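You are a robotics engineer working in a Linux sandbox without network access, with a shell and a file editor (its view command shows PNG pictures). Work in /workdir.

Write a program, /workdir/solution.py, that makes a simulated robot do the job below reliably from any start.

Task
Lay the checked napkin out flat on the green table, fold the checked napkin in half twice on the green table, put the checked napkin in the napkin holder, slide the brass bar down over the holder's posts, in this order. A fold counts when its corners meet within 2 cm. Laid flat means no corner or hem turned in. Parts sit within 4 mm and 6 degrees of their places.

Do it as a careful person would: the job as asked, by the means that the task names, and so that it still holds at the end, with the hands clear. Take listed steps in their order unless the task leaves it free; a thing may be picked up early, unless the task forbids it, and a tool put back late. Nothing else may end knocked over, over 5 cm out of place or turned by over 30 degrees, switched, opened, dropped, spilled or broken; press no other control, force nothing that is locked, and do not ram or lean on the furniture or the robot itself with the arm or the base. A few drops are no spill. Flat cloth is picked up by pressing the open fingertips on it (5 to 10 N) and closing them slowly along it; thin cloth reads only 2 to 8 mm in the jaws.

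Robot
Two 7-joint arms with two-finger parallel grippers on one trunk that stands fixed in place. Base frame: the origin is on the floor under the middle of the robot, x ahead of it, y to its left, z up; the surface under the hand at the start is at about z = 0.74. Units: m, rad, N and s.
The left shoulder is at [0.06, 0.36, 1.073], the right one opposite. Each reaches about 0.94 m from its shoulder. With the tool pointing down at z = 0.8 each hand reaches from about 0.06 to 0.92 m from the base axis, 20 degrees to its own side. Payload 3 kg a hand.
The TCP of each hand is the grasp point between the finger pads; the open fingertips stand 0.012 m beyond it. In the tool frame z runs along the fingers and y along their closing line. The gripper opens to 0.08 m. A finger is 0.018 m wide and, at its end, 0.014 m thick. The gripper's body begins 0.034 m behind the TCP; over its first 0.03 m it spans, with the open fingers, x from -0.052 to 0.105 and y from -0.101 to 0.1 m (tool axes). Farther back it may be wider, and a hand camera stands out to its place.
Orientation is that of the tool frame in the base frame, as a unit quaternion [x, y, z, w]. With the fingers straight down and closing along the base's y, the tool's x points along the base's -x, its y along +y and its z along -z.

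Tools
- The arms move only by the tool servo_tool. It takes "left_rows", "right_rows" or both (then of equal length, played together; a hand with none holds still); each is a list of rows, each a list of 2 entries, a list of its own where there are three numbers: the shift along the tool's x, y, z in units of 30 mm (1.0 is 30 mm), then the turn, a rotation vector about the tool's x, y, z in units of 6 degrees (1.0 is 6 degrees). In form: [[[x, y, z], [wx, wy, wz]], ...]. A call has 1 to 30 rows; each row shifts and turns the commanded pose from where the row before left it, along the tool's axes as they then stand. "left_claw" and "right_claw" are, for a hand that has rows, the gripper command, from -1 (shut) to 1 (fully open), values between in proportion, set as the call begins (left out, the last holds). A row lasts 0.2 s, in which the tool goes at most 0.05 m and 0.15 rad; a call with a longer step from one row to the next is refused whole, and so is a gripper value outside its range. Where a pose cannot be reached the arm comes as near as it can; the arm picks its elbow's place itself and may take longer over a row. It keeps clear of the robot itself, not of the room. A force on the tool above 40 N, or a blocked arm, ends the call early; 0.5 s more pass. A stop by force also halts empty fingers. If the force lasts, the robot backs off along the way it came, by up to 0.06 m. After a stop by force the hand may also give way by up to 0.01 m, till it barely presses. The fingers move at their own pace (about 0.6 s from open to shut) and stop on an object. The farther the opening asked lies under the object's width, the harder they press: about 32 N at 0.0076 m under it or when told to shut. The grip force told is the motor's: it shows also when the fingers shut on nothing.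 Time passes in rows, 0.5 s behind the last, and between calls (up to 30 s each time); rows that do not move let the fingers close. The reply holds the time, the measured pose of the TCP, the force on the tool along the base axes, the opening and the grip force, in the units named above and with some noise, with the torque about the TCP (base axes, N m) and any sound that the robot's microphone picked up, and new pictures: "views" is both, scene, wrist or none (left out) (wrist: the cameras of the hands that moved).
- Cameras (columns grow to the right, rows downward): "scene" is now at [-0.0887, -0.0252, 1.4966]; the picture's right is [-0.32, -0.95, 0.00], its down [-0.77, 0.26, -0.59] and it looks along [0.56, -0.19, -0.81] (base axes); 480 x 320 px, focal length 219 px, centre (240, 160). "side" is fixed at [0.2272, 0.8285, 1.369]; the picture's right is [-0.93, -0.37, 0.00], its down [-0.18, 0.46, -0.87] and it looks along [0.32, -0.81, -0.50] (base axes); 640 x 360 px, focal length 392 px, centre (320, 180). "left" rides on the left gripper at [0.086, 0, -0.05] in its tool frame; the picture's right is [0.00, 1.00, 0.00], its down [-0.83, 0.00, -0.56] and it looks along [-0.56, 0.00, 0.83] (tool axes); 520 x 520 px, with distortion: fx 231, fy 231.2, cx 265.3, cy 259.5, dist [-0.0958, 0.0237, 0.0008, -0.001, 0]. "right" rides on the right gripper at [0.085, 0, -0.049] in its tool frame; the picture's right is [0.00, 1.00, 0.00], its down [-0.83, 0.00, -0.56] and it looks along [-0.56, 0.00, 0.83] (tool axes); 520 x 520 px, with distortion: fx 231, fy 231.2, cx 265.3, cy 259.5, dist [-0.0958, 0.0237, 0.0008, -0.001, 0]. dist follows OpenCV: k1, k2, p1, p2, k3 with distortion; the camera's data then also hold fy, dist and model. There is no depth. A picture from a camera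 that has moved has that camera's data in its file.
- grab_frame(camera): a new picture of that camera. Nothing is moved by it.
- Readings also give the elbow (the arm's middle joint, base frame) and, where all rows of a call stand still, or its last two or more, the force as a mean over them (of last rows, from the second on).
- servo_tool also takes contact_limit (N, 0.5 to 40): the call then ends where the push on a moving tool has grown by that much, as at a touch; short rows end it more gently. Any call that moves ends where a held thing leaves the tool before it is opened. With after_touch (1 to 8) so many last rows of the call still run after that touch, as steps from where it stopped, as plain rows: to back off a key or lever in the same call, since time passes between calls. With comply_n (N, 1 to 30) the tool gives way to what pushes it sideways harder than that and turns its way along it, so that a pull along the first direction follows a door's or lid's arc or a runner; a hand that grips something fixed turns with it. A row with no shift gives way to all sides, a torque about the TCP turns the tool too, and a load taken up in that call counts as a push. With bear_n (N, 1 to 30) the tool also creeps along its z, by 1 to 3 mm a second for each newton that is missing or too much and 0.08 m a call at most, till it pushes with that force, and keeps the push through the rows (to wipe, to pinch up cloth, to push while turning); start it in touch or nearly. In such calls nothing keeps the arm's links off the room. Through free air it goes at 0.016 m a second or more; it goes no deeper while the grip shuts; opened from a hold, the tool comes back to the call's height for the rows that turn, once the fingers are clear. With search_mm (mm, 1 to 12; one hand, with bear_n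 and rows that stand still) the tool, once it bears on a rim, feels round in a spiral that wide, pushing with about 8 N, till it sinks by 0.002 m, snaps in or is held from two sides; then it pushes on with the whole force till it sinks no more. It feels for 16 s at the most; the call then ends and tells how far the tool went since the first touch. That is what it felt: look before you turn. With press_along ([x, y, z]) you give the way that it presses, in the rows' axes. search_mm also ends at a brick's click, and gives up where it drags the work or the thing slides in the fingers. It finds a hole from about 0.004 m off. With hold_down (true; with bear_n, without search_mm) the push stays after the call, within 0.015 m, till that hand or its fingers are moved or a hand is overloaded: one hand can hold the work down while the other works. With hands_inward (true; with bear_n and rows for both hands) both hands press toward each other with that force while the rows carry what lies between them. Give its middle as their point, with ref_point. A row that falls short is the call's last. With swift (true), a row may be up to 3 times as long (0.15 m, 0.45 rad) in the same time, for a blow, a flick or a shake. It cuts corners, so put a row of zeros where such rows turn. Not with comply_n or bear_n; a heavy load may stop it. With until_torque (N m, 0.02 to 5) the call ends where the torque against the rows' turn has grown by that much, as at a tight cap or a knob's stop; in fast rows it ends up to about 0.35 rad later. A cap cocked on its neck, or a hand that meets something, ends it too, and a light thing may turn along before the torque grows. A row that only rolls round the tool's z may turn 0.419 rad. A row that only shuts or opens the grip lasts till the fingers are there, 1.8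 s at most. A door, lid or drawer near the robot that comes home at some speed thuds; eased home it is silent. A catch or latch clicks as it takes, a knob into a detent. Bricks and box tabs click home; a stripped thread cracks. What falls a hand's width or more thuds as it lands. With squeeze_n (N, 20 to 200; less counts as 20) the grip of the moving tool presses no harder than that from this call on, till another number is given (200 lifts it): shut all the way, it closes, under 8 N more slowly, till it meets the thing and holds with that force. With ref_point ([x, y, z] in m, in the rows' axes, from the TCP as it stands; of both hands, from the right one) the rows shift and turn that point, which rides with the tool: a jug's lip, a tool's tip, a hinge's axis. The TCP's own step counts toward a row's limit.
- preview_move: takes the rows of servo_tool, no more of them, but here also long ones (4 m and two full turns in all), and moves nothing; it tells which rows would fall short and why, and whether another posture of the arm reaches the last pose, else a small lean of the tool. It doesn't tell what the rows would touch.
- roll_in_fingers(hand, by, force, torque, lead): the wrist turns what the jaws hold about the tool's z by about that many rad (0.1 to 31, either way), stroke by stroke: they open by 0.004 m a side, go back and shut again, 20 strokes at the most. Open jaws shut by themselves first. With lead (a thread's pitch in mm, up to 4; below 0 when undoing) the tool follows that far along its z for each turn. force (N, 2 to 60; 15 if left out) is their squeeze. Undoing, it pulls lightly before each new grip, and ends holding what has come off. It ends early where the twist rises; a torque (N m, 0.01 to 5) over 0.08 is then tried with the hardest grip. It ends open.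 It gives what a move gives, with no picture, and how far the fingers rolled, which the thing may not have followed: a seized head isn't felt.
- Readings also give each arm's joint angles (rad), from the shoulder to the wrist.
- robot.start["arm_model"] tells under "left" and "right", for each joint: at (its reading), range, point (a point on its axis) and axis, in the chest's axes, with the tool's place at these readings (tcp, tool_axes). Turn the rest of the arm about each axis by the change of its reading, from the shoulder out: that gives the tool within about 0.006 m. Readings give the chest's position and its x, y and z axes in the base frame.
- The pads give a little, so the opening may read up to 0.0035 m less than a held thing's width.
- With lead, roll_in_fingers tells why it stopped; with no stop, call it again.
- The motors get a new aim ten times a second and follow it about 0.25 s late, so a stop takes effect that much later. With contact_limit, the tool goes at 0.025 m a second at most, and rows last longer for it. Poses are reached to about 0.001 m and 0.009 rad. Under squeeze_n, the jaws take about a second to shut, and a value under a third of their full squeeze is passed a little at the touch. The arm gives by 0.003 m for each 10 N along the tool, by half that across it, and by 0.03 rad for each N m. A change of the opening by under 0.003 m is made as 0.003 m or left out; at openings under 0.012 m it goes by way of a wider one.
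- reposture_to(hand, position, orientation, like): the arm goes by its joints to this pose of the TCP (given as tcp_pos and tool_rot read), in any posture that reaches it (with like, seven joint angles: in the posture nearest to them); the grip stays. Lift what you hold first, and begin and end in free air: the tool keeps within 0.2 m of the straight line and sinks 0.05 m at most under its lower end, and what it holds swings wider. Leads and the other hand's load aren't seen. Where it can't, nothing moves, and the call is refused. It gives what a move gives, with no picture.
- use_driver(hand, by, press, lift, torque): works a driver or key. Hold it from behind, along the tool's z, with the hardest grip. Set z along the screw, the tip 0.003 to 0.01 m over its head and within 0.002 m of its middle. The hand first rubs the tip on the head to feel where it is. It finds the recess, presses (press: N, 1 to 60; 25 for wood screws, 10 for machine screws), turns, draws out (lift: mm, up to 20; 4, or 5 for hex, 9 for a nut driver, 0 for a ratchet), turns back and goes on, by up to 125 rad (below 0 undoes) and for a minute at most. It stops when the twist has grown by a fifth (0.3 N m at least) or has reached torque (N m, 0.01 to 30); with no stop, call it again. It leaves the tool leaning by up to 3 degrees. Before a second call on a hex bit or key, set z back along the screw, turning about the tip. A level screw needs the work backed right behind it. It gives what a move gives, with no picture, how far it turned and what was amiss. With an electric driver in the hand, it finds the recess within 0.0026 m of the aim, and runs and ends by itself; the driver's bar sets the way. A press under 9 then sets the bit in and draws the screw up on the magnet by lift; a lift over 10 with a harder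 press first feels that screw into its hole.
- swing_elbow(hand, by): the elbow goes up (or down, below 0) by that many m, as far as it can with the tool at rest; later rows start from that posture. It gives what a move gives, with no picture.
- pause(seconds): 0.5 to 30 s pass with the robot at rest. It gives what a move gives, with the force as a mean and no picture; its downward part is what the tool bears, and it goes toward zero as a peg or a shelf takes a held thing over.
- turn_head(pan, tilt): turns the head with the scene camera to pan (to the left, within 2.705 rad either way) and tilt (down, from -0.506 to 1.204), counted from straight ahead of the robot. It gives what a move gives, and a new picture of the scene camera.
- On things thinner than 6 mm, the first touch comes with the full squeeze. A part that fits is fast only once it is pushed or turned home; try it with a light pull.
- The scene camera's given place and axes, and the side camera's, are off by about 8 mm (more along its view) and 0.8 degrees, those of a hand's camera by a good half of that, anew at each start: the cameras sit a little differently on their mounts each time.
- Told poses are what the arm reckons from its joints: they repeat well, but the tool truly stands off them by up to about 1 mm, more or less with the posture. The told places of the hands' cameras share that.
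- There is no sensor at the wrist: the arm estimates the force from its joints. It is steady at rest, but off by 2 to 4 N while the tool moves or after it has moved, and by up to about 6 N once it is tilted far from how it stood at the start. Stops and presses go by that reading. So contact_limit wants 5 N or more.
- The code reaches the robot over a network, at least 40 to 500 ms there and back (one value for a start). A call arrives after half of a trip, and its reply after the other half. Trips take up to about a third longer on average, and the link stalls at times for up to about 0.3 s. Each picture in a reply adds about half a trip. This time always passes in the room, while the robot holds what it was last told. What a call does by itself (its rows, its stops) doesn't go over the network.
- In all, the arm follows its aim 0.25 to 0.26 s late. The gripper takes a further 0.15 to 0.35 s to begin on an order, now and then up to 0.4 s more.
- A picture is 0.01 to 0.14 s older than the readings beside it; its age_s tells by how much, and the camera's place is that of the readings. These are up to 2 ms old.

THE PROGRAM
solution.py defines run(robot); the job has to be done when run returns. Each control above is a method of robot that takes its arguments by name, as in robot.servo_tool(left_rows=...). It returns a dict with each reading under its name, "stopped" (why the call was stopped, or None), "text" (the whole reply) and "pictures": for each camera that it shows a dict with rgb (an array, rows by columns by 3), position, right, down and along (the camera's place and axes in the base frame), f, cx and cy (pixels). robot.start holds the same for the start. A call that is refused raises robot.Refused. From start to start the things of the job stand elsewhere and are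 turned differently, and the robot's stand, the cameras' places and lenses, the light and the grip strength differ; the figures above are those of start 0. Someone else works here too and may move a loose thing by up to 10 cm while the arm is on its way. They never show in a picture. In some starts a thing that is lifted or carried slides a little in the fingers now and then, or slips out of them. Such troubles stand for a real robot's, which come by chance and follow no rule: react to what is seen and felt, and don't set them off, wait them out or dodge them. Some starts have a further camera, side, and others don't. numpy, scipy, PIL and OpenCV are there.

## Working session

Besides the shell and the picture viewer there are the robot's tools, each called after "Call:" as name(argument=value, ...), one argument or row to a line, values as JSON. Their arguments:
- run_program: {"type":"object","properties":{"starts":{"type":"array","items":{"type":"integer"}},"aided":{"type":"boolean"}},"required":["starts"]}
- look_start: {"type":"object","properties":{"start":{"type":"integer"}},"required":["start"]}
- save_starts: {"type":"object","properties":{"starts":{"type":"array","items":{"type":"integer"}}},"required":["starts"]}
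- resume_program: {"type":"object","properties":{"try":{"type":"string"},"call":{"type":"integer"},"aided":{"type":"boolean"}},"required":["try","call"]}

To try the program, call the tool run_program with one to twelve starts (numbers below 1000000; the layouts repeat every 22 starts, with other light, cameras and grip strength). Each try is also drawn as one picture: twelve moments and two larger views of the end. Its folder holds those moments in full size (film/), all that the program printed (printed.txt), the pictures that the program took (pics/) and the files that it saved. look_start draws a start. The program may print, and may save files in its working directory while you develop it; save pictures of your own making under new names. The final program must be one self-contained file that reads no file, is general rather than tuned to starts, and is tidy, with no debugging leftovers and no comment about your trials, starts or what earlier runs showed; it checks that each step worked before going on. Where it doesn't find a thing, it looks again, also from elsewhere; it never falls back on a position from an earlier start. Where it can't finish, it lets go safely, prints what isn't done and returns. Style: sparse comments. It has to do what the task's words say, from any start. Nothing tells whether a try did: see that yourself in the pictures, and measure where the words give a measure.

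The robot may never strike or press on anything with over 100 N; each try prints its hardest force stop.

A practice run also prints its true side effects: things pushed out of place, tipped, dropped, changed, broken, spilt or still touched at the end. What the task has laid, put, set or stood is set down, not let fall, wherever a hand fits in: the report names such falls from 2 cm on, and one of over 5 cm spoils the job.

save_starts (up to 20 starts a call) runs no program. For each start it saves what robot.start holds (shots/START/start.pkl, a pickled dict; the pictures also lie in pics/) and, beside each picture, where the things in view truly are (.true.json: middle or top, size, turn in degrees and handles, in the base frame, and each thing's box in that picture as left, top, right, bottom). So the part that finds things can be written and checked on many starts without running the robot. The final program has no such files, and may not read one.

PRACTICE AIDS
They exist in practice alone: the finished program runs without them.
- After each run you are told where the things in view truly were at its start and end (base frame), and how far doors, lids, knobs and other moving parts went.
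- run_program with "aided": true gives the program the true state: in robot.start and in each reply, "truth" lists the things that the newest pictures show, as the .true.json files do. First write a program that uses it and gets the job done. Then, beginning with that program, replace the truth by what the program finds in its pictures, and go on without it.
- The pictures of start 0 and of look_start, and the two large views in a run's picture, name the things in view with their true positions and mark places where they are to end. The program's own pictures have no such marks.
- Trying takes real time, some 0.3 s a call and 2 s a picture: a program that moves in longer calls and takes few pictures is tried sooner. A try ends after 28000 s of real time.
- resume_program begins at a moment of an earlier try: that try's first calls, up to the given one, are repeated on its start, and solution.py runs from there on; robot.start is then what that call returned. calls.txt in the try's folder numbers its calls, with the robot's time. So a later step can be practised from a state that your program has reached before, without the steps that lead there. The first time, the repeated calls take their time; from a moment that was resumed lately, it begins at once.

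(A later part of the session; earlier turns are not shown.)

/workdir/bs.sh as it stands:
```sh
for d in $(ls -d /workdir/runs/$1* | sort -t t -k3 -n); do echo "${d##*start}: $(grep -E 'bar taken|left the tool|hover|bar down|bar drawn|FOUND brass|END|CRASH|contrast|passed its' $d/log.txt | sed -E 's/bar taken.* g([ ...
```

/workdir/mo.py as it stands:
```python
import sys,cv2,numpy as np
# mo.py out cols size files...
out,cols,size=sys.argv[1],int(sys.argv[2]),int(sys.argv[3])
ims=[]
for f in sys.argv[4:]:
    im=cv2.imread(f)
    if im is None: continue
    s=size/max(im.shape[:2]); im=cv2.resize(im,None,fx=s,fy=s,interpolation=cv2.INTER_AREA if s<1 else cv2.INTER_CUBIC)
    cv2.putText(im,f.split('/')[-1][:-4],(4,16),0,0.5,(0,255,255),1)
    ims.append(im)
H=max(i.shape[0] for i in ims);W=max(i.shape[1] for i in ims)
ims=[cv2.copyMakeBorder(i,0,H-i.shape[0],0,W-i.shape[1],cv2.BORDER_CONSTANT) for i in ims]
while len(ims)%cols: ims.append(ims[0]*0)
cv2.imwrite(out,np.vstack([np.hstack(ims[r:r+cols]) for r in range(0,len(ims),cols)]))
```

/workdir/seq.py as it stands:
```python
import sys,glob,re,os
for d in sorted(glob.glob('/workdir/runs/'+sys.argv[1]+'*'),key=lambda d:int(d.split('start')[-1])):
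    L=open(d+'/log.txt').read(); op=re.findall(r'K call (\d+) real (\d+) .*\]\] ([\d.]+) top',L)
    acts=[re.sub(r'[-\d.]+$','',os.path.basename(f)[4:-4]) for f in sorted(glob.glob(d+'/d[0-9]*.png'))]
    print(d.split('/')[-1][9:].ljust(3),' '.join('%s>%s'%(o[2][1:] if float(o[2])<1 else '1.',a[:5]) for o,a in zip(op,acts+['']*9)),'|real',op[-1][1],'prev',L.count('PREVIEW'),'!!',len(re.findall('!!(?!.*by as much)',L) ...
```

```bash
cd /workdir; python3 seq.py 079; grep -E "GAPS|folded\?|place" runs/079_start*/log.txt | sed 's/runs.079_start//; s/.log.txt//' | cut -c1-150
```

```text
0   .22>trail .44>fetch .41>far .74>drag .76>near .84>drag .9>near .8>drag .9>far .86>drag .99>mid .51>FLAT .51>folde .51>folde .27>folde .24>folde |real 1069 prev 0 !! 7 
1   .25>trail .38>fetch .37>far .42>trail .5>trail .58>fetch .64>near .65>drag .74>fetch .76>near .7>far .68>drag .84>near .88>drag .97>fetch .94>near .84>drag .91>flip .83>drag .84>trail .4>fetch .41>trail .43>trail .57>trail .45>trail .5>trail .61>trail .63>trail .51>trail .36>fetch .43>far .49>near .66>drag .7>near .82>drag .94>near .81>drag .95>near .81>drag .93>flip .81>end |real 2567 prev 18 !! 31 
2   .26>trail .4>trail .43>fetch .43>far .83>drag .95>near .84>drag .96>far .87>drag .96>flip .85>drag .85>near .86>drag .96>near .75>drag .91>flip .76>drag .76>near .83>drag .97>far .89>drag .97>mid .49>FLAT .49>folde .49>folde .49>folde .49>folde .49>folde .49>folde .49>folde .43>trail .46>fetch .39>far .53>far .54>far .48>far .35>trail .53>far .5>fetch .72>near .71>drag .85>near .9>drag .86>far .96>drag .85>near |real 2750 prev 0 !! 6 
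3   .29>trail .35>fetch .34>near .38>near .3>trail .36>trail .36>trail .31>diag .44>fetch .57>near .76>drag .83>near .82>drag .93>near .81>drag .91>flip .87>drag .89>far .87>drag .98>near .85>drag .94>far .79>drag .92>flip .74>drag .74>near .85>drag .97>near .84>drag .93>flip .74>drag .74>near .83>drag .95>far .87>drag .97>trail .57>diag .46>fetch .42>near .39>trail .53>end |real 2585 prev 1 !! 9 
4   .26>trail .4>fetch .46>near .42>fetch .37>near .63>drag .62>near .76>drag .85>near .71>drag .87>fetch .82>flip .46>trail .52>trail .48>trail .53>fetch .51>far .61>fetch .72>near .74>drag .83>near .76>drag .87>near .76>drag .87>flip .73>drag .73>near .71>drag .86>fetch .85>flip .75>drag .76>near .77>drag .89>far .71>drag .85>trail .45>trail .45>fetch .54>near .75>drag .92>end |real 2562 prev 8 !! 32 
5   .27>trail .42>fetch .39>near .65>drag .67>near .7>drag .81>far .68>drag .8>near .76>drag .89>far .76>drag .93>near .81>drag .91>flip .84>drag .85>near .89>drag .98>near .88>drag .99>near .87>drag .98>flip .83>drag .86>near .73>drag .97>mid .51>FLAT .51>folde .51>folde .51>folde .51>folde .51>folde .51>folde .52>folde .45>trail .45>fetch .5>far .56>fetch .49>near .48>far .39>trail .44>trail .35>trail .31>trail .34>trail .29>trail .34>trail |real 2761 prev 0 !! 32 
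6   .23>trail .31>trail .37>fetch .43>near .69>drag .7>trail .34>fetch .36>near .73>drag .74>near .85>drag .97>mid .5>FLAT .5>folde .5>folde .5>folde .5>folde .5>folde .5>folde .5>folde .37>trail .39>fetch .38>far .41>far .42>trail .23>trail .25>fetch .25>near .36>trail .34>trail .3>trail .36>trail .43>trail .31>trail .29>fetch .28>far .28>far .22>trail .27>fetch .24>far .26>far .36>far |real 2736 prev 0 !! 13 
7   .29>trail .57>fetch .6>near .8>drag .87>trail .42>diag .42>fetch .39>near .31>trail .35>trail .5>diag .43>trail .48>fetch .46>near .51>near .45>far .61>drag .92>near .85>drag .97>mid .5>FLAT .5>folde .51>folde .5>folde .51>folde .51>folde .51>folde .51>folde .4>trail .44>fetch .42>far .48>near .37>far .32>trail .35>trail .33>fetch .34>near .46>trail .37>trail .33>trail |real 2748 prev 0 !! 24 
8   .27>trail .37>trail .35>trail .35>trail .45>fetch .53>near .68>drag .92>fetch .84>far .77>drag .89>flip .86>drag .86>near .83>drag .97>mid .51>FLAT .5>folde .51>folde .51>folde .51>folde .51>folde .51>folde .51>folde .37>trail .44>fetch .42>far .49>far .46>fetch .45>near .42>fetch .4>trail .4>fetch .53>trail .52>fetch .89>far .96>drag .75>mid .87>near .69>drag .86>far .8>drag .82>flip .84>drag .95>near .84>drag .98>far .5>drag .5>mid .49>FLAT .49>folde .49>folde .49>folde .49>folde .5>folde |real 2881 prev 7 !! 33 
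9   .21>trail .3>trail .26>trail .22>trail .45>trail .54>fetch .47>near .61>drag .63>trail .57>fetch .59>far .84>drag .87>near .81>drag .94>far .64>drag .85>flip .71>drag .71>near .87>drag .98>mid .82>near .95>drag .84>far .89>drag .8>flip .81>drag .84>near .98>drag .74>mid .88>far .83>drag .84>flip .84>drag .98>near .5>drag .5>mid .5>FLAT .5>folde .5>folde .5>folde .5>folde .5>folde .36>folde .5>folde .52>trail .6>trail .84>fetch |real 2729 prev 0 !! 27 
10  .28>trail .37>fetch .36>near .32>trail .48>fetch .54>far .63>drag .8>near .87>drag .97>far .85>drag .97>mid .5>FLAT .5>folde .5>folde .5>folde .5>folde .5>folde .5>folde .5>folde .4>trail .4>trail .37>fetch .31>near .44>trail .44>trail .38>trail .45>trail .39>trail .47>fetch .66>near .68>drag .82>near .85>drag .77>near .85>drag .75>near .86>drag .76>flip .75>drag .85>near .96>drag .82>far .95>drag .85>near .93>drag .8>flip .79>drag |real 2642 prev 0 !! 27 
11  .27>trail .28>trail .48>fetch .44>near .37>trail .3>fetch .32>far .73>drag .89>trail .44>fetch .58>near .59>far .85>drag .97>mid .87>near .98>drag .5>mid .5>FLAT .27>folde .22>folde |real 1591 prev 0 !! 4 
0:folded? 0.1741 0.3403 fill 0.973
0:   GAPS FOLDED max 5 10[-5, 2, -1] 32[3, -4, 0] top 0.755 at [0.571, -0.418]
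0:   place 0.17
0:folded? 0.1735 0.3415 fill 0.968
0:   GAPS FOLDED max 6 10[4, 1, -1] 32[-5, -3, 0] top 0.754 at [0.488, -0.37]
0:   place 0.17
0:folded? 0.1737 0.3411 fill 0.970
0:   GAPS FOLDED max 6 10[4, 1, -1] 32[-5, -4, 0] top 0.753 at [0.487, -0.372]
0:folded? 0.1741 0.1751 fill 0.987
0:   GAPS FOLDED max 12 10[2, 0, -1] 20[8, 9, 7] 21[5, 9, 8] 30[3, 9, 8] 31[1, 9, 9] 32[-4, 0, 1] top 0.754 at [0.419, -0.417]
0:   GAPS over max 27 10[3, 2, -3] 20[11, 18, 23] 21[8, 16, 26] 30[14, 23, 6] 31[11, 21, 9] 32[3, 5, -17] top 0.989 at [0.485, -0.1]
0:   GAPS laid max 23 10[3, 4, 0] 20[22, -4, 4] 21[18, -8, 4] 30[20, 11, 8] 31[17, 7, 8] 32[-2, 15, 4] top 0.802 at [0.484, 0.021]
0:   GAPS STOWED max 54 10[6, -6, -1] 20[-2, 47, -1] 21[-8, 53, 0] 30[9, 22, 0] 31[3, 28, 1] 32[11, -25, 1] top 0.781 at [0.485, -0.002]
10:folded? 0.1756 0.3413 fill 0.952
10:   GAPS FOLDED max 24 10[4, -3, -13] 32[-7, 22, 12] top 0.759 at [0.568, -0.415]
10:   place 0.17
10:folded? 0.1719 0.3426 fill 0.957
10:   GAPS FOLDED max 23 10[-2, -4, -11] 32[21, 9, 12] top 0.759 at [0.487, -0.373]
10:   place 0.17
10:folded? 0.1718 0.3414 fill 0.962
10:   GAPS FOLDED max 24 10[-2, -4, -12] 32[22, 9, 12] top 0.759 at [0.487, -0.372]
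10:   place 0.17
10:folded? 0.1723 0.3412 fill 0.961
10:   GAPS FOLDED max 24 10[-2, -4, -12] 32[22, 9, 12] top 0.759 at [0.487, -0.372]
10:   place 0.17
10:folded? 0.1720 0.3411 fill 0.964
10:   GAPS FOLDED max 23 10[-2, -4, -12] 32[21, 9, 12] top 0.759 at [0.487, -0.372]
10:   place 0.17
10:folded? 0.1724 0.3412 fill 0.962
10:   GAPS FOLDED max 24 10[-2, -4, -12] 32[22, 9, 12] top 0.759 at [0.486, -0.372]
10:   place 0.17
10:folded? 0.1724 0.3413 fill 0.961
10:   GAPS FOLDED max 24 10[-2, -4, -12] 32[22, 9, 12] top 0.759 at [0.486, -0.372]
10:   place 0.17
11:folded? 0.1756 0.3423 fill 0.954
11:   GAPS FOLDED max 5 21[-4, 3, 2] 30[1, 4, 0] top 0.757 at [0.567, -0.438]
11:   place 0.17
11:folded? 0.1720 0.3430 fill 0.969
11:   GAPS FOLDED max 9 21[5, 5, 2] 30[7, -6, 0] top 0.757 at [0.489, -0.395]
11:folded? 0.1739 0.1802 fill 0.967
11:   GAPS FOLDED max 13 10[-4, 2, 15] 20[9, -2, 12] 21[13, -4, -3] 30[7, -5, 0] 31[11, -7, -15] 32[-2, -3, -12] top 0.756 at [0.414, -0.438]
11:   GAPS over max 61 10[-15, 30, 6] 20[-27, 23, 35] 21[-12, -7, 29] 30[33, 32, -38] 31[49, 2, -44] 32[61, 9, -73] top 0.98 at [0.445, -0.15]
11:   GAPS laid max 59 10[0, 0, 9] 20[3, -15, 7] 21[3, -15, -2] 30[29, 38, 0] 31[29, 38, -9] 32[26, 52, -7] top 0.793 at [0.444, -0.037]
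11:   GAPS STOWED max 51 10[-13, 22, 2] 20[-11, 17, 2] 21[2, -5, 0] 30[36, 36, 0] 31[48, 14, -2] 32[47, 19, -2] top 0.787 at [0.445, -0.067]
2:folded? 0.1754 0.3439 fill 0.937
2:   GAPS FOLDED max 22 10[-8, 21, 24] 32[0, -8, -8] top 0.765 at [0.569, -0.389]
2:   place 0.17
2:folded? 0.1699 0.3433 fill 0.957
2:   GAPS FOLDED max 22 10[19, 11, 24] 32[-6, 1, -7] top 0.765 at [0.488, -0.342]
2:   place 0.17
2:folded? 0.1705 0.3424 fill 0.957
2:   GAPS FOLDED max 22 10[20, 10, 24] 32[-7, 0, -8] top 0.765 at [0.487, -0.342]
2:   place 0.17
2:folded? 0.1707 0.3422 fill 0.960
2:   GAPS FOLDED max 22 10[19, 11, 24] 32[-6, 0, -8] top 0.765 at [0.486, -0.343]
2:   place 0.17
2:folded? 0.1711 0.3415 fill 0.960
2:   GAPS FOLDED max 22 10[19, 11, 24] 32[-6, 1, -8] top 0.765 at [0.486, -0.343]
2:   place 0.17
2:folded? 0.1709 0.3418 fill 0.960
2:   GAPS FOLDED max 22 10[19, 11, 24] 32[-6, 0, -8] top 0.765 at [0.486, -0.343]
2:   place 0.17
2:folded? 0.1707 0.3418 fill 0.961
2:   GAPS FOLDED max 22 10[19, 11, 24] 32[-7, 0, -8] top 0.765 at [0.486, -0.343]
2:   place 0.17
5:folded? 0.1761 0.3451 fill 0.957
5:   GAPS FOLDED max 11 21[0, -7, 0] 30[8, -8, 0] top 0.756 at [0.57, -0.442]
5:   place 0.17
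5:folded? 0.1730 0.3436 fill 0.969
5:   GAPS FOLDED max 10 21[-8, 1, 0] 30[-10, -3, 0] top 0.756 at [0.486, -0.393]
5:   place 0.17
5:folded? 0.1732 0.3444 fill 0.972
5:   GAPS FOLDED max 10 21[-8, 1, 0] 30[-9, -4, 0] top 0.756 at [0.487, -0.393]
5:   place 0.17
5:folded? 0.1729 0.3434 fill 0.975
5:   GAPS FOLDED max 10 21[-8, 2, 0] 30[-9, -4, 0] top 0.756 at [0.486, -0.394]
5:   place 0.17
5:folded? 0.1728 0.3441 fill 0.975
5:   GAPS FOLDED max 10 21[-7, 3, 0] 30[-9, -5, 0] top 0.756 at [0.486, -0.394]
5:   place 0.17
5:folded? 0.1735 0.3433 fill 0.972
5:   GAPS FOLDED max 10 21[-7, 2, 0] 30[-9, -5, 0] top 0.756 at [0.486, -0.394]
5:   place 0.17
5:folded? 0.1730 0.3433 fill 0.975
5:   GAPS FOLDED max 10 21[-7, 2, 0] 30[-9, -5, 0] top 0.755 at [0.486, -0.394]
5:   place 0.17
6:folded? 0.1767 0.3419 fill 0.950
6:   GAPS FOLDED max 31 10[-20, -23, 0] 32[-3, 12, 7] top 0.756 at [0.57, -0.419]
6:   place 0.17
6:folded? 0.1724 0.3394 fill 0.961
6:   GAPS FOLDED max 30 10[-20, 22, 0] 32[11, 5, 7] top 0.755 at [0.486, -0.373]
6:   place 0.17
6:folded? 0.1725 0.3391 fill 0.965
6:   GAPS FOLDED max 30 10[-20, 22, 0] 32[12, 6, 7] top 0.755 at [0.486, -0.373]
6:   place 0.17
6:folded? 0.1729 0.3390 fill 0.966
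6:   GAPS FOLDED max 30 10[-20, 22, 0] 32[12, 6, 7] top 0.754 at [0.486, -0.373]
6:   place 0.17
6:folded? 0.1727 0.3387 fill 0.967
6:   GAPS FOLDED max 30 10[-20, 22, 0] 32[12, 6, 7] top 0.754 at [0.487, -0.373]
6:   place 0.17
6:folded? 0.1732 0.3386 fill 0.967
6:   GAPS FOLDED max 30 10[-20, 22, 0] 32[12, 6, 7] top 0.754 at [0.487, -0.373]
6:   place 0.17
6:folded? 0.1734 0.3391 fill 0.966
6:   GAPS FOLDED max 30 10[-20, 22, 0] 32[12, 6, 7] top 0.754 at [0.487, -0.373]
6:   place 0.17
7:folded? 0.1753 0.3439 fill 0.962
7:   GAPS FOLDED max 14 21[6, 12, 0] 30[8, 1, 0] top 0.755 at [0.568, -0.39]
7:   place 0.17
7:folded? 0.1723 0.3404 fill 0.973
7:   GAPS FOLDED max 12 21[10, -6, 0] 30[0, -4, 0] top 0.755 at [0.486, -0.344]
7:   place 0.17
7:folded? 0.1730 0.3417 fill 0.973
7:   GAPS FOLDED max 10 21[9, -5, 1] 30[0, -4, 0] top 0.754 at [0.486, -0.344]
7:   place 0.17
7:folded? 0.1738 0.3419 fill 0.969
7:   GAPS FOLDED max 10 21[9, -5, 1] 30[0, -4, 0] top 0.754 at [0.485, -0.344]
7:   place 0.17
7:folded? 0.1738 0.3423 fill 0.968
7:   GAPS FOLDED max 11 21[9, -6, 1] 30[0, -4, 0] top 0.753 at [0.485, -0.344]
7:   place 0.17
7:folded? 0.1739 0.3422 fill 0.969
7:   GAPS FOLDED max 11 21[9, -6, 1] 30[0, -4, 0] top 0.753 at [0.486, -0.344]
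7:   place 0.17
7:folded? 0.1743 0.3417 fill 0.967
7:   GAPS FOLDED max 11 21[9, -6, 1] 30[0, -4, 0] top 0.753 at [0.485, -0.344]
7:   place 0.17
8:folded? 0.1734 0.3421 fill 0.964
8:   GAPS FOLDED max 10 10[-5, 5, 0] 32[-9, -4, 4] top 0.758 at [0.561, -0.418]
8:   place 0.17
8:folded? 0.1710 0.3400 fill 0.965
8:   GAPS FOLDED max 9 10[5, 6, -2] 32[-5, 8, 4] top 0.757 at [0.486, -0.374]
8:   place 0.17
8:folded? 0.1716 0.3397 fill 0.968
8:   GAPS FOLDED max 9 10[5, 6, -2] 32[-5, 7, 4] top 0.755 at [0.486, -0.373]
8:   place 0.17
8:folded? 0.1716 0.3392 fill 0.971
8:   GAPS FOLDED max 10 10[5, 6, -2] 32[-7, 8, 4] top 0.755 at [0.486, -0.373]
8:   place 0.17
8:folded? 0.1717 0.3390 fill 0.971
8:   GAPS FOLDED max 10 10[4, 6, -2] 32[-7, 8, 4] top 0.755 at [0.486, -0.373]
8:   place 0.17
8:folded? 0.1713 0.3384 fill 0.977
8:   GAPS FOLDED max 9 10[4, 6, -2] 32[-6, 7, 4] top 0.755 at [0.486, -0.373]
8:   place 0.17
8:folded? 0.1719 0.3389 fill 0.973
8:   GAPS FOLDED max 9 10[4, 6, -1] 32[-6, 7, 4] top 0.755 at [0.486, -0.373]
8:   place 0.17
8:folded? 0.1739 0.3446 fill 0.957
8:   GAPS FOLDED max 20 10[-3, -9, 0] 32[-11, 17, 15] top 0.759 at [0.567, -0.42]
8:   place 0.17
8:folded? 0.1706 0.3457 fill 0.959
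8:   GAPS FOLDED max 18 10[-6, 2, 0] 32[12, 13, 15] top 0.758 at [0.486, -0.376]
8:   place 0.17
8:folded? 0.1705 0.3436 fill 0.958
8:   GAPS FOLDED max 17 10[-6, 3, 0] 32[13, 11, 15] top 0.759 at [0.485, -0.375]
8:   place 0.17
8:folded? 0.1706 0.3434 fill 0.957
8:   GAPS FOLDED max 17 10[-6, 2, 0] 32[13, 11, 15] top 0.758 at [0.484, -0.374]
8:   place 0.17
8:folded? 0.1715 0.3441 fill 0.954
8:   GAPS FOLDED max 17 10[-7, 2, 0] 32[13, 11, 15] top 0.758 at [0.485, -0.374]
8:   place 0.17
8:folded? 0.1716 0.3443 fill 0.951
8:   GAPS FOLDED max 18 10[-7, 2, 0] 32[15, 11, 15] top 0.758 at [0.484, -0.374]
8:   place 0.17
8:folded? 0.1712 0.3443 fill 0.954
8:   GAPS FOLDED max 18 10[-7, 2, 0] 32[15, 11, 15] top 0.758 at [0.484, -0.374]
8:   place 0.17
9:folded? 0.1724 0.3426 fill 0.960
9:   GAPS FOLDED max 13 21[-7, 11, 0] 30[0, 6, -1] top 0.769 at [0.567, -0.439]
9:   place 0.17
9:folded? 0.1699 0.3435 fill 0.965
9:   GAPS FOLDED max 13 21[11, 7, 0] 30[7, -3, -2] top 0.768 at [0.489, -0.393]
9:   place 0.17
9:folded? 0.1707 0.3433 fill 0.962
9:   GAPS FOLDED max 13 21[11, 7, 0] 30[7, -4, -1] top 0.766 at [0.487, -0.394]
9:   place 0.17
9:folded? 0.1707 0.3440 fill 0.961
9:   GAPS FOLDED max 13 21[11, 7, 0] 30[8, -4, -1] top 0.766 at [0.487, -0.394]
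9:   place 0.17
9:folded? 0.1707 0.3438 fill 0.963
9:   GAPS FOLDED max 13 21[11, 7, 0] 30[8, -4, -1] top 0.766 at [0.487, -0.394]
9:   place 0.17
9:folded? 0.1714 0.3438 fill 0.959
9:   GAPS FOLDED max 13 21[11, 7, 0] 30[7, -4, -1] top 0.766 at [0.487, -0.394]
9:   place 0.17
9:folded? 0.1710 0.3433 fill 0.963
9:   GAPS FOLDED max 13 21[11, 7, 0] 30[7, -4, -1] top 0.766 at [0.488, -0.394]
9:   place 0.17
```

```bash
cd /workdir; grep -h '!!' runs/079_start*/log.txt | sed -E 's/.*servo_tool [0-9.]+ //; s/row [0-9]+/row N/; s/[0-9.]+/#/g' | cut -c1-130 | sort | uniq -c | sort -rn | head; grep -c MISS runs/079_start*/log.txt | tr '\n' ' ' | sed 's/runs.079_start//g; s/.log.txt//g'; echo; grep -B2 -A3 'passed its' runs/079_start7/log.txt | cut -c1-200 | head -30
```

```text
    144 stopped in row N (right hand): the force on the tool changed by as much as was asked; the commanded pose now lies on the row's lin
    123 left hand out of reach, approached as far as the arm can: row N (row #: the arm would meet the other arm; short by # m and # rad)
    103 stopped in row N (right hand): the force on the tool passed its limit at # N (the readings are from after the stop); the commanded
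     14 right hand out of reach, approached as far as the arm can: row N (row #: the arm is stretched; short by # m and # rad)
      2 stopped in row N (right hand): the held thing left the tool; the commanded pose is now the measured one
      1 stopped in row N (left hand): the force on the tool passed its limit at # N (the readings are from after the stop); the commanded 
      1 right hand out of reach, approached as far as the arm can: row N (row #: the arm would meet the other arm; short by # m and # rad)
      1 left hand out of reach, approached as far as the arm can: row N (row #: the arm would meet the robot's body; short by # m and # ra
0:0 1:1 10:1 11:1 2:0 3:0 4:0 5:0 6:1 7:0 8:0 9:0 
SURVEY 28 share 0.519 stale 0
pair 0.7 True 1.0 [ 0.435 -0.522] [ 0.64  -0.642] False
   !! 225 servo_tool 470.1 stopped in row 1 (right hand): the force on the tool passed its limit at 40 N (the readings are from after the stop); the commanded pose is now the measured one
   !! 227 servo_tool 472.3 stopped in row 2 (right hand): the force on the tool passed its limit at 40 N (the readings are from after the stop); the commanded pose is now the measured one
   !! 231 servo_tool 476.8 stopped in row 2 (right hand): the force on the tool passed its limit at 40 N (the readings are from after the stop); the commanded pose is now the measured one
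touch6 [5.] t477 | r [ 0.439 -0.52   0.754] Fz4.6 g0.06 0.1
shut t482 | r [ 0.438 -0.52   0.754] Fz3.2 g0.0021 7.6
lift t484 | r [ 0.438 -0.52   0.784] Fz0.7 g0.0021 7.4
--
   GAPS FOLDED max 12 21[10, -6, 0] 30[0, -4, 0] top 0.755 at [0.486, -0.344]
   place 0.17
   !! 373 servo_tool 780.2 stopped in row 1 (right hand): the force on the tool passed its limit at 40 N (the readings are from after the stop); the commanded pose is now the measured one
   !! 376 servo_tool 783.3 stopped in row 1 (right hand): the force on the tool passed its limit at 40 N (the readings are from after the stop); the commanded pose is now the measured one
   !! 378 servo_tool 785.4 stopped in row 1 (right hand): the force on the tool passed its limit at 40 N (the readings are from after the stop); the commanded pose is now the measured one
touch6 [1.] t786 | r [ 0.489 -0.346  0.754] Fz11.1 g0.0798 0.1
stroked t787 | r [ 0.488 -0.347  0.754] Fz7.4 g0.0801 0.0
     K call 383 real 1646 [[0.308, -0.364, 0.741], [0.584, -0.201, 0.741], [0.589, -0.192, 0.742], [0.306, -0.36, 0.741]] 0.51 top 0.754
--
   GAPS FOLDED max 11 21[9, -6, 1] 30[0, -4, 0] top 0.753 at [0.485, -0.344]
   place 0.17
   !! 412 servo_tool 839.1 stopped in row 1 (right hand): the force on the tool passed its limit at 40 N (the readings are from after the stop); the commanded pose is now the measured one
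touch6 [-0.] t844 | r [ 0.488 -0.347  0.754] Fz5.4 g0.0798 0.1
stroked t845 | r [ 0.487 -0.347  0.754] Fz4.9 g0.0798 0.1
     K call 420 real 1749 [[0.307, -0.364, 0.741], [0.584, -0.202, 0.741], [0.589, -0.192, 0.742], [0.305, -0.36, 0.741]] 0.51 top 0.753
--
   GAPS FOLDED max 11 21[9, -6, 1] 30[0, -4, 0] top 0.753 at [0.486, -0.344]
   place 0.17
   !! 429 servo_tool 863.0 stopped in row 1 (right hand): the force on the tool passed its limit at 40 N (the readings are from after the stop); the commanded pose is now the measured one
touch6 [1.] t865 | r [ 0.488 -0.345  0.754] Fz3.4 g0.0798 0.1
stroked t866 | r [ 0.487 -0.345  0.754] Fz7.6 g0.0798 0.3
```

```bash
cd /workdir; python3 mo.py v/a.png 8 195 $(ls runs/079_start3/d*.png | sed -n 10,41p); python3 mo.py v/b.png 8 195 $(ls runs/079_start5/d*.png | sed -n 4,27p) $(ls runs/079_start2/d*.png | sed -n 5,12p)
```

```text
(no output)
```

View /workdir/v/a.png

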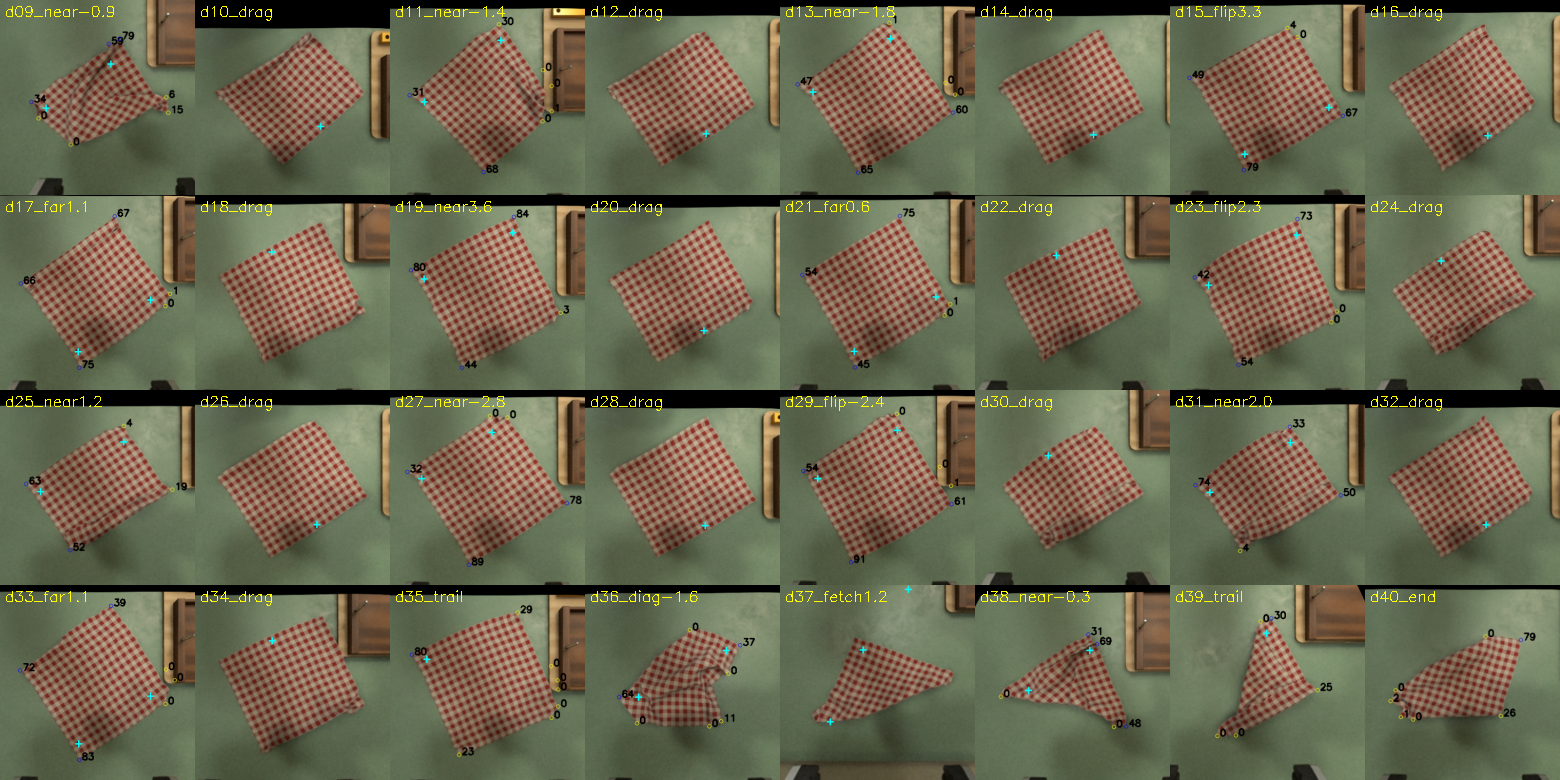

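View /workdir/v/b.png

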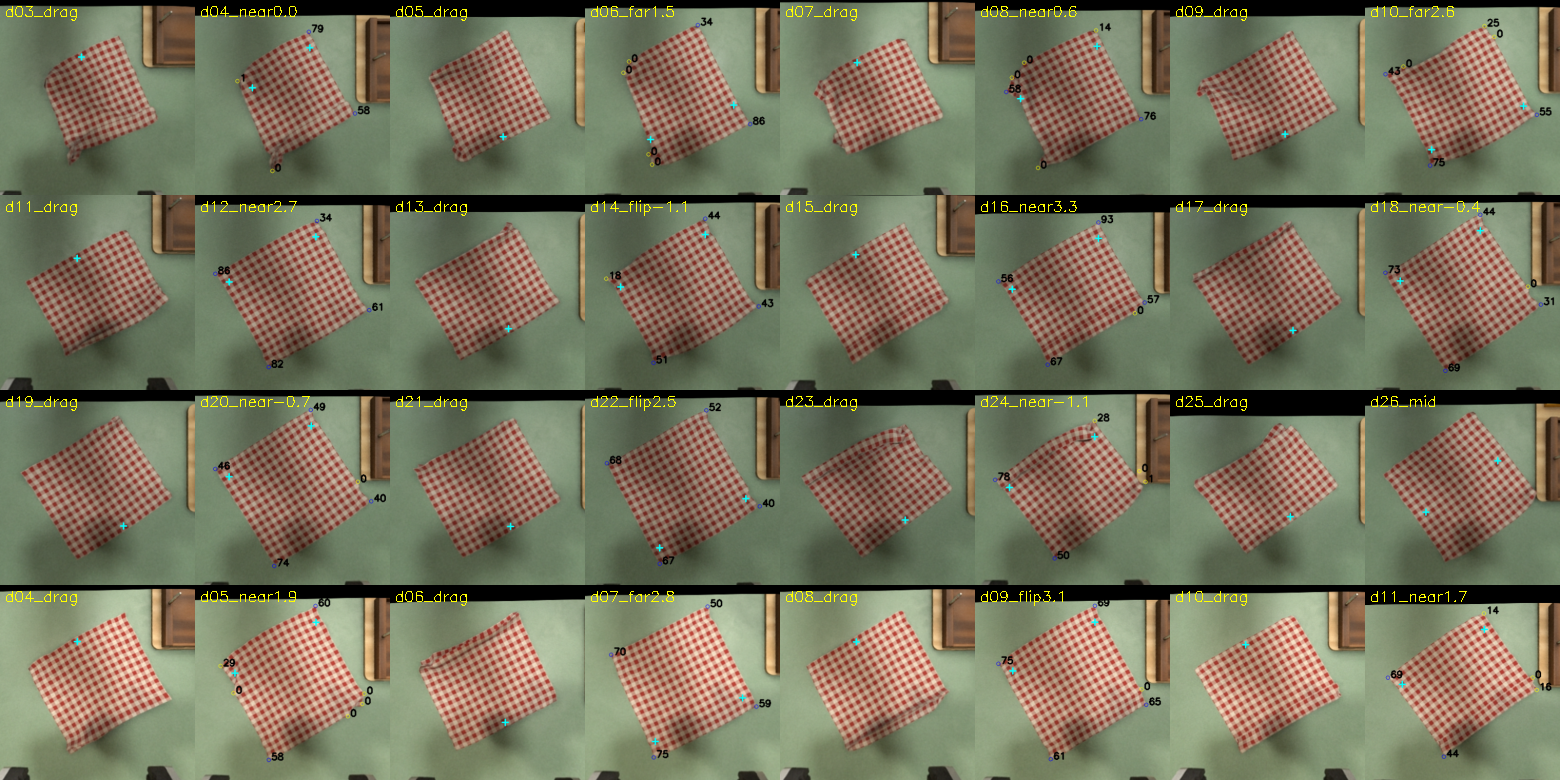

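```bash
cd /workdir/src; wc -l *.py; cat base.py vis.py
```

```text
  168 base.py
  325 cloth.py
    5 guard.py
   31 hands.py
  272 job.py
  127 parts.py
  121 shape.py
  150 station.py
  113 vis.py
    3 x1.py
   65 x2.py
   20 xgrip.py
   52 xlib.py
   45 xpinch.py
 1497 total
import itertools

import cv2
import numpy as np
from scipy import ndimage, optimize
from scipy.spatial.transform import Rotation as Rot

TABLE = 0.74
HANDS = ("left", "right")
SHOULDER = {"left": np.array([0.06, 0.36]), "right": np.array([0.06, -0.36])}
SHOULDER_HEIGHT = 1.073
WRIST_MIDDLE = {"left": -45.0, "right": 45.0}
DOWN = Rot.from_quat([0, 1, 0, 0])
UP = np.array([0, 0, 1.0])


def unit(v):
    return np.asarray(v, float) / max(np.linalg.norm(v), 1e-9)


def norm(v):
    return float(np.linalg.norm(v))


def heading(v):
    return float(np.degrees(np.arctan2(v[1], v[0])))


def towards(degrees):
    return np.array([np.cos(np.radians(degrees)), np.sin(np.radians(degrees))])


def wrap(degrees, period=360):
    return (degrees + period / 2) % period - period / 2


def left_of(v):
    return np.array([-v[1], v[0]])


def cross(a, b):
    return a[..., 0] * b[..., 1] - a[..., 1] * b[..., 0]


def xyz(xy, z):
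    return np.array([xy[0], xy[1], z], float)


def tool(yaw=0.0, lean=(0, 0)):
    """Fingers down and turned by yaw, then their tips leant along the level vector lean (degrees)."""
    return Rot.from_rotvec([lean[1], -lean[0], 0], degrees=True) * Rot.from_euler("z", yaw, degrees=True) * DOWN


def yaw_lean(rot):
    z = rot.apply(UP)
    lean = unit(z[:2]) * np.degrees(np.arccos(np.clip(-z[2], -1, 1)))
    upright = Rot.from_rotvec([-lean[1], lean[0], 0], degrees=True) * rot
    return heading(-upright.apply([1, 0, 0])), lean


def wrist_yaw(hand, xy, yaw):
    """The value of yaw, modulo 360, that lies within the last joint's travel at this place."""
    middle = heading(xy[:2] - SHOULDER[hand]) + WRIST_MIDDLE[hand]
    return middle + wrap(yaw - middle)


class Bot:
    def __init__(self, robot):
        self.robot = robot
        self.s = dict(robot.start)
        self.mount = {hand: np.zeros(6) for hand in HANDS}

    def call(self, name, **args):
        reply = getattr(self.robot, name)(**args)
        self.s.update(reply)
        return reply

    def pos(self, hand):
        return np.array(self.s[hand + "_tcp_pos"], float)

    def rot(self, hand):
        return Rot.from_quat(self.s[hand + "_tool_rot"])

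    def tips(self, hand):
        return self.pos(hand) + self.rot(hand).apply(0.012 * UP)

    def roll(self, hand):
        return self.rot(hand).apply([0, 1, 0])[2]

    def gap(self, hand):
        return self.s[hand + "_finger_gap"]

    def force(self, hand):
        return np.array(self.s[hand + "_contact_force"], float)

    def rows(self, hand, poses, scale=1):
        p, r = self.pos(hand), self.rot(hand)
        rows = []
        for q, s in poses:
            shift, turn = r.inv().apply(q - p), (r.inv() * s).as_rotvec()
            shift *= min(1, 0.0495 * scale / max(norm(shift), 1e-9))
            turn *= min(1, 0.148 * scale / max(norm(turn), 1e-9))
            rows.append([(shift / 0.03).tolist(), (turn / np.radians(6)).tolist()])
            p, r = p + r.apply(shift), r * Rot.from_rotvec(turn)
        return rows

    def paths(self, goals, step, turn):
        """Poses, equally many for each hand, through its list of (position, rotation), where None keeps what was."""
        legs = {}
        for hand, way in goals.items():
            p, r = self.pos(hand), self.rot(hand)
            legs[hand] = []
            for q, s in way if isinstance(way, list) else [way]:
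                q, s = p if q is None else np.array(q, float), r if s is None else s
                (yaw0, lean0), (yaw1, lean1) = yaw_lean(r), yaw_lean(s)
                spin = wrist_yaw(hand, q, yaw1) - wrist_yaw(hand, p, yaw0)
                legs[hand].append((np.r_[p, yaw0, lean0], np.r_[q - p, spin, lean1 - lean0]))
                p, r = q, s
        paths = {hand: [] for hand in goals}
        for leg in zip(*legs.values()):
            n = int(np.ceil(max(max(norm(d[:3]) / step, norm(d[3:]) / turn, 1) for _, d in leg)))
            for hand, (a, d) in zip(goals, leg):
                paths[hand] += [(v[:3], tool(v[3], v[4:])) for v in a + np.outer(np.arange(1, n + 1) / n, d)]
        return paths

    def move(self, goals, step=0.045, turn=8.0, **args):
        """Tells whether all hands arrived."""
        paths = self.paths(goals, step, turn)
        for i in range(0, max(map(len, paths.values())), 30):
            reply = self.call("servo_tool", **{h + "_rows": self.rows(h, p[i:i + 30]) for h, p in paths.items()}, **args)
            if reply["stopped"] or any(norm(self.pos(h) - p[i:i + 30][-1][0]) > 0.015 for h, p in paths.items()):
                return False
        return True

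    def can(self, goals):
        """Tells, without moving, whether all hands would arrive."""
        rows = {hand + "_rows": self.rows(hand, path[:30], 20) for hand, path in self.paths(goals, 0.15, 30).items()}
        try:
            reply = self.robot.preview_move(**rows)
        except self.robot.Refused:
            return False
        if "fall short" in reply["text"]: log('   PREVIEW', reply["text"][:130])  #dev
        return "fall short" not in reply["text"]

    def reposture(self, hand, p, rot):
        """Goes to this pose by the joints, with the elbow up."""
        out, sense = heading(p[:2] - SHOULDER[hand]), 1 if hand == "right" else -1
        like = np.radians([sense * out, 0, 0, 115, 0, 65, sense * (out - wrist_yaw(hand, p, yaw_lean(rot)[0]))])
        try:
            self.call("reposture_to", hand=hand, position=list(p), orientation=rot.as_quat().tolist(), like=like.tolist())
        except self.robot.Refused:
            return False
        return True

    def shift(self, hands, *shifts, **args):
        """Moves the hands alike through these shifts from where they are."""
        return self.move({hand: [(self.pos(hand) + shift, None) for shift in shifts] for hand in hands}, **args)

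    def jaws(self, hands, opening):
        return self.call("servo_tool", **{hand + "_rows": [[[0, 0, 0], [0, 0, 0]]] for hand in hands}, **claws(hands, opening))

    def view(self, hand):
        pic = self.call("grab_frame", camera=hand)["pictures"][hand]
        return View(pic, self.pos(hand), self.rot(hand), self.gap(hand)).adjust(self.mount[hand])


def claws(hands, opening):
    return {hand + "_claw": float(np.clip(opening / 0.04 - 1, -1, 1)) for hand in hands}


class View:
    """A picture with its camera's place; 'blind' marks the pixels that the own gripper hides."""

    def __init__(self, pic, tcp=None, rot=None, gap=0.08):
        self.rgb = np.array(pic["rgb"], np.float32)
        self.told = np.array(pic["position"], float), Rot.from_matrix(np.array([pic["right"], pic["down"], pic["along"]], float).T)
        self.adjust(np.zeros(6))
        self.K = np.array([[pic["f"], 0, pic["cx"]], [0, pic.get("fy", pic["f"]), pic["cy"]], [0, 0, 1.0]])
        self.dist = np.array(pic.get("dist", np.zeros(5)), float)
        self.blind = np.zeros(self.rgb.shape[:2], np.uint8)
        if tcp is not None:
            g = gap / 2
            parts = [[(x, s * y, z) for x in (-0.016, 0.016) for y, z in shape] for s in (-1, 1) for shape in (
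                [(g - 0.008, 0.018), (g + 0.02, 0.018), (g - 0.008, -0.02), (g + 0.028, -0.02)],
                [(g - 0.002, -0.01), (g + 0.026, -0.005), (g + 0.005, -0.05), (g + 0.05, -0.05)])]
            for part in parts:
                uv = self.project(tcp + rot.apply(part))[0]
                cv2.fillConvexPoly(self.blind, cv2.convexHull(uv.round().astype(np.int32)), 1)
            self.blind[int(self.project(tcp + rot.apply([0.02, 0, -0.025]))[0][1]):] = 1
        smooth = cv2.blur(self.rgb, (5, 5))
        green = is_green(smooth) & (self.blind == 0)
        self.table = np.median(smooth[green], axis=0) if green.sum() > 500 else np.array([120.0, 145.0, 112.0])

    def tints(self, rgb):
        """How much redder, bluer and brighter than the table these colours are."""
        (red, blue), (red0, blue0) = hues(rgb), hues(self.table)
        return red - red0, blue - blue0, rgb[..., 1] / self.table[1]

    def adjust(self, mount):
        """Puts the camera off its told place by a shift and a turn in its own axes."""
        (p, rot), self.adjusted = self.told, mount.any()
        self.p, self.R = p + rot.apply(mount[:3]), (rot * Rot.from_rotvec(mount[3:])).as_matrix()
        return self

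    def project(self, points):
        c = (np.asarray(points) - self.p) @ self.R
        z = np.maximum(c[..., 2], 1e-4)
        x, y = c[..., 0] / z, c[..., 1] / z
        r2 = np.minimum(x * x + y * y, 4.0)
        k1, k2, p1, p2, k3 = self.dist
        k = 1 + r2 * (k1 + r2 * (k2 + r2 * k3))
        u = x * k + 2 * p1 * x * y + p2 * (r2 + 2 * x * x)
        v = y * k + 2 * p2 * x * y + p1 * (r2 + 2 * y * y)
        uv = np.stack([self.K[0, 0] * u + self.K[0, 2], self.K[1, 1] * v + self.K[1, 2]], -1)
        return np.clip(uv, -2000, 2000), (c[..., 2] > 0.005) & (r2 < 4.0)

    def sample(self, points):
        uv, ahead = self.project(points)
        uv = uv.astype(np.float32)
        rgb = cv2.remap(self.rgb, uv, None, cv2.INTER_LINEAR)
        blind = cv2.remap(self.blind, uv, None, cv2.INTER_NEAREST, borderMode=cv2.BORDER_CONSTANT, borderValue=1)
        return rgb, ahead & (blind == 0)


class Grid:
    """A level raster; rows run along x and columns along y."""

    def __init__(self, centre, size, res):
        self.res = res
        self.shape = tuple(int(s / res) for s in np.broadcast_to(size, 2))
        self.origin = np.array(centre[:2], float) - res * (np.array(self.shape) - 1) / 2
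        self.xy = self.origin + res * np.stack(np.indices(self.shape), -1)

    def at(self, z):
        return np.dstack([self.xy, np.full(self.shape, z)])

    def world(self, col_row):
        return self.origin + self.res * np.asarray(col_row, float)[..., ::-1]

    def pixel(self, xy):
        return ((np.asarray(xy)[..., :2] - self.origin) / self.res)[..., ::-1]


def disc(radius):
    return cv2.getStructuringElement(cv2.MORPH_ELLIPSE, (2 * int(radius) + 1,) * 2)


def grow(mask, radius):
    return cv2.dilate(mask.astype(np.uint8), disc(radius)) > 0


def shrink(mask, radius):
    return cv2.erode(mask.astype(np.uint8), disc(radius)) > 0


def hues(rgb):
    rgb = np.asarray(rgb, np.float32) + 3
    return np.log(rgb[..., 0] / rgb[..., 1]), np.log(rgb[..., 2] / rgb[..., 1])


def is_green(rgb):
    red, blue = hues(rgb)
    return (red < -0.06) & (blue < -0.02) & (rgb[..., 1] > 30)


def cloth_mask(view, grid, z):
    """The napkin's silhouette on a level raster, and the cells of the raster that the view covers."""
    rgb, seen = view.sample(grid.at(z))
    red, blue, _ = view.tints(cv2.GaussianBlur(rgb, (0, 0), 0.0008 / grid.res))
    checks = seen & (red > 0.65) & (blue > 0.1 - 0.2 * red) & (rgb[..., 0] > 30)
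    checks = grow(shrink(checks, 0.002 / grid.res + 0.5), 0.002 / grid.res + 0.5)
    wood = cv2.blur(blue, (5, 5)) < -0.12 - 0.1 * red
    near = grow(checks, 0.03 / grid.res)
    body = shrink(grow(checks, 0.02 / grid.res), 0.02 / grid.res)
    mask = seen & near & ((red > 0.14) | (body & (rgb[..., 0] > 245))) & (body | ~wood)
    mask = shrink(grow(shrink(mask, 1), 4), 3)
    labels, n = ndimage.label(mask)
    if not (checks & mask).any():
        return np.zeros_like(mask), seen
    best = np.argmax(np.bincount(labels[checks & mask]))
    return ndimage.binary_fill_holes(labels == best), seen
```

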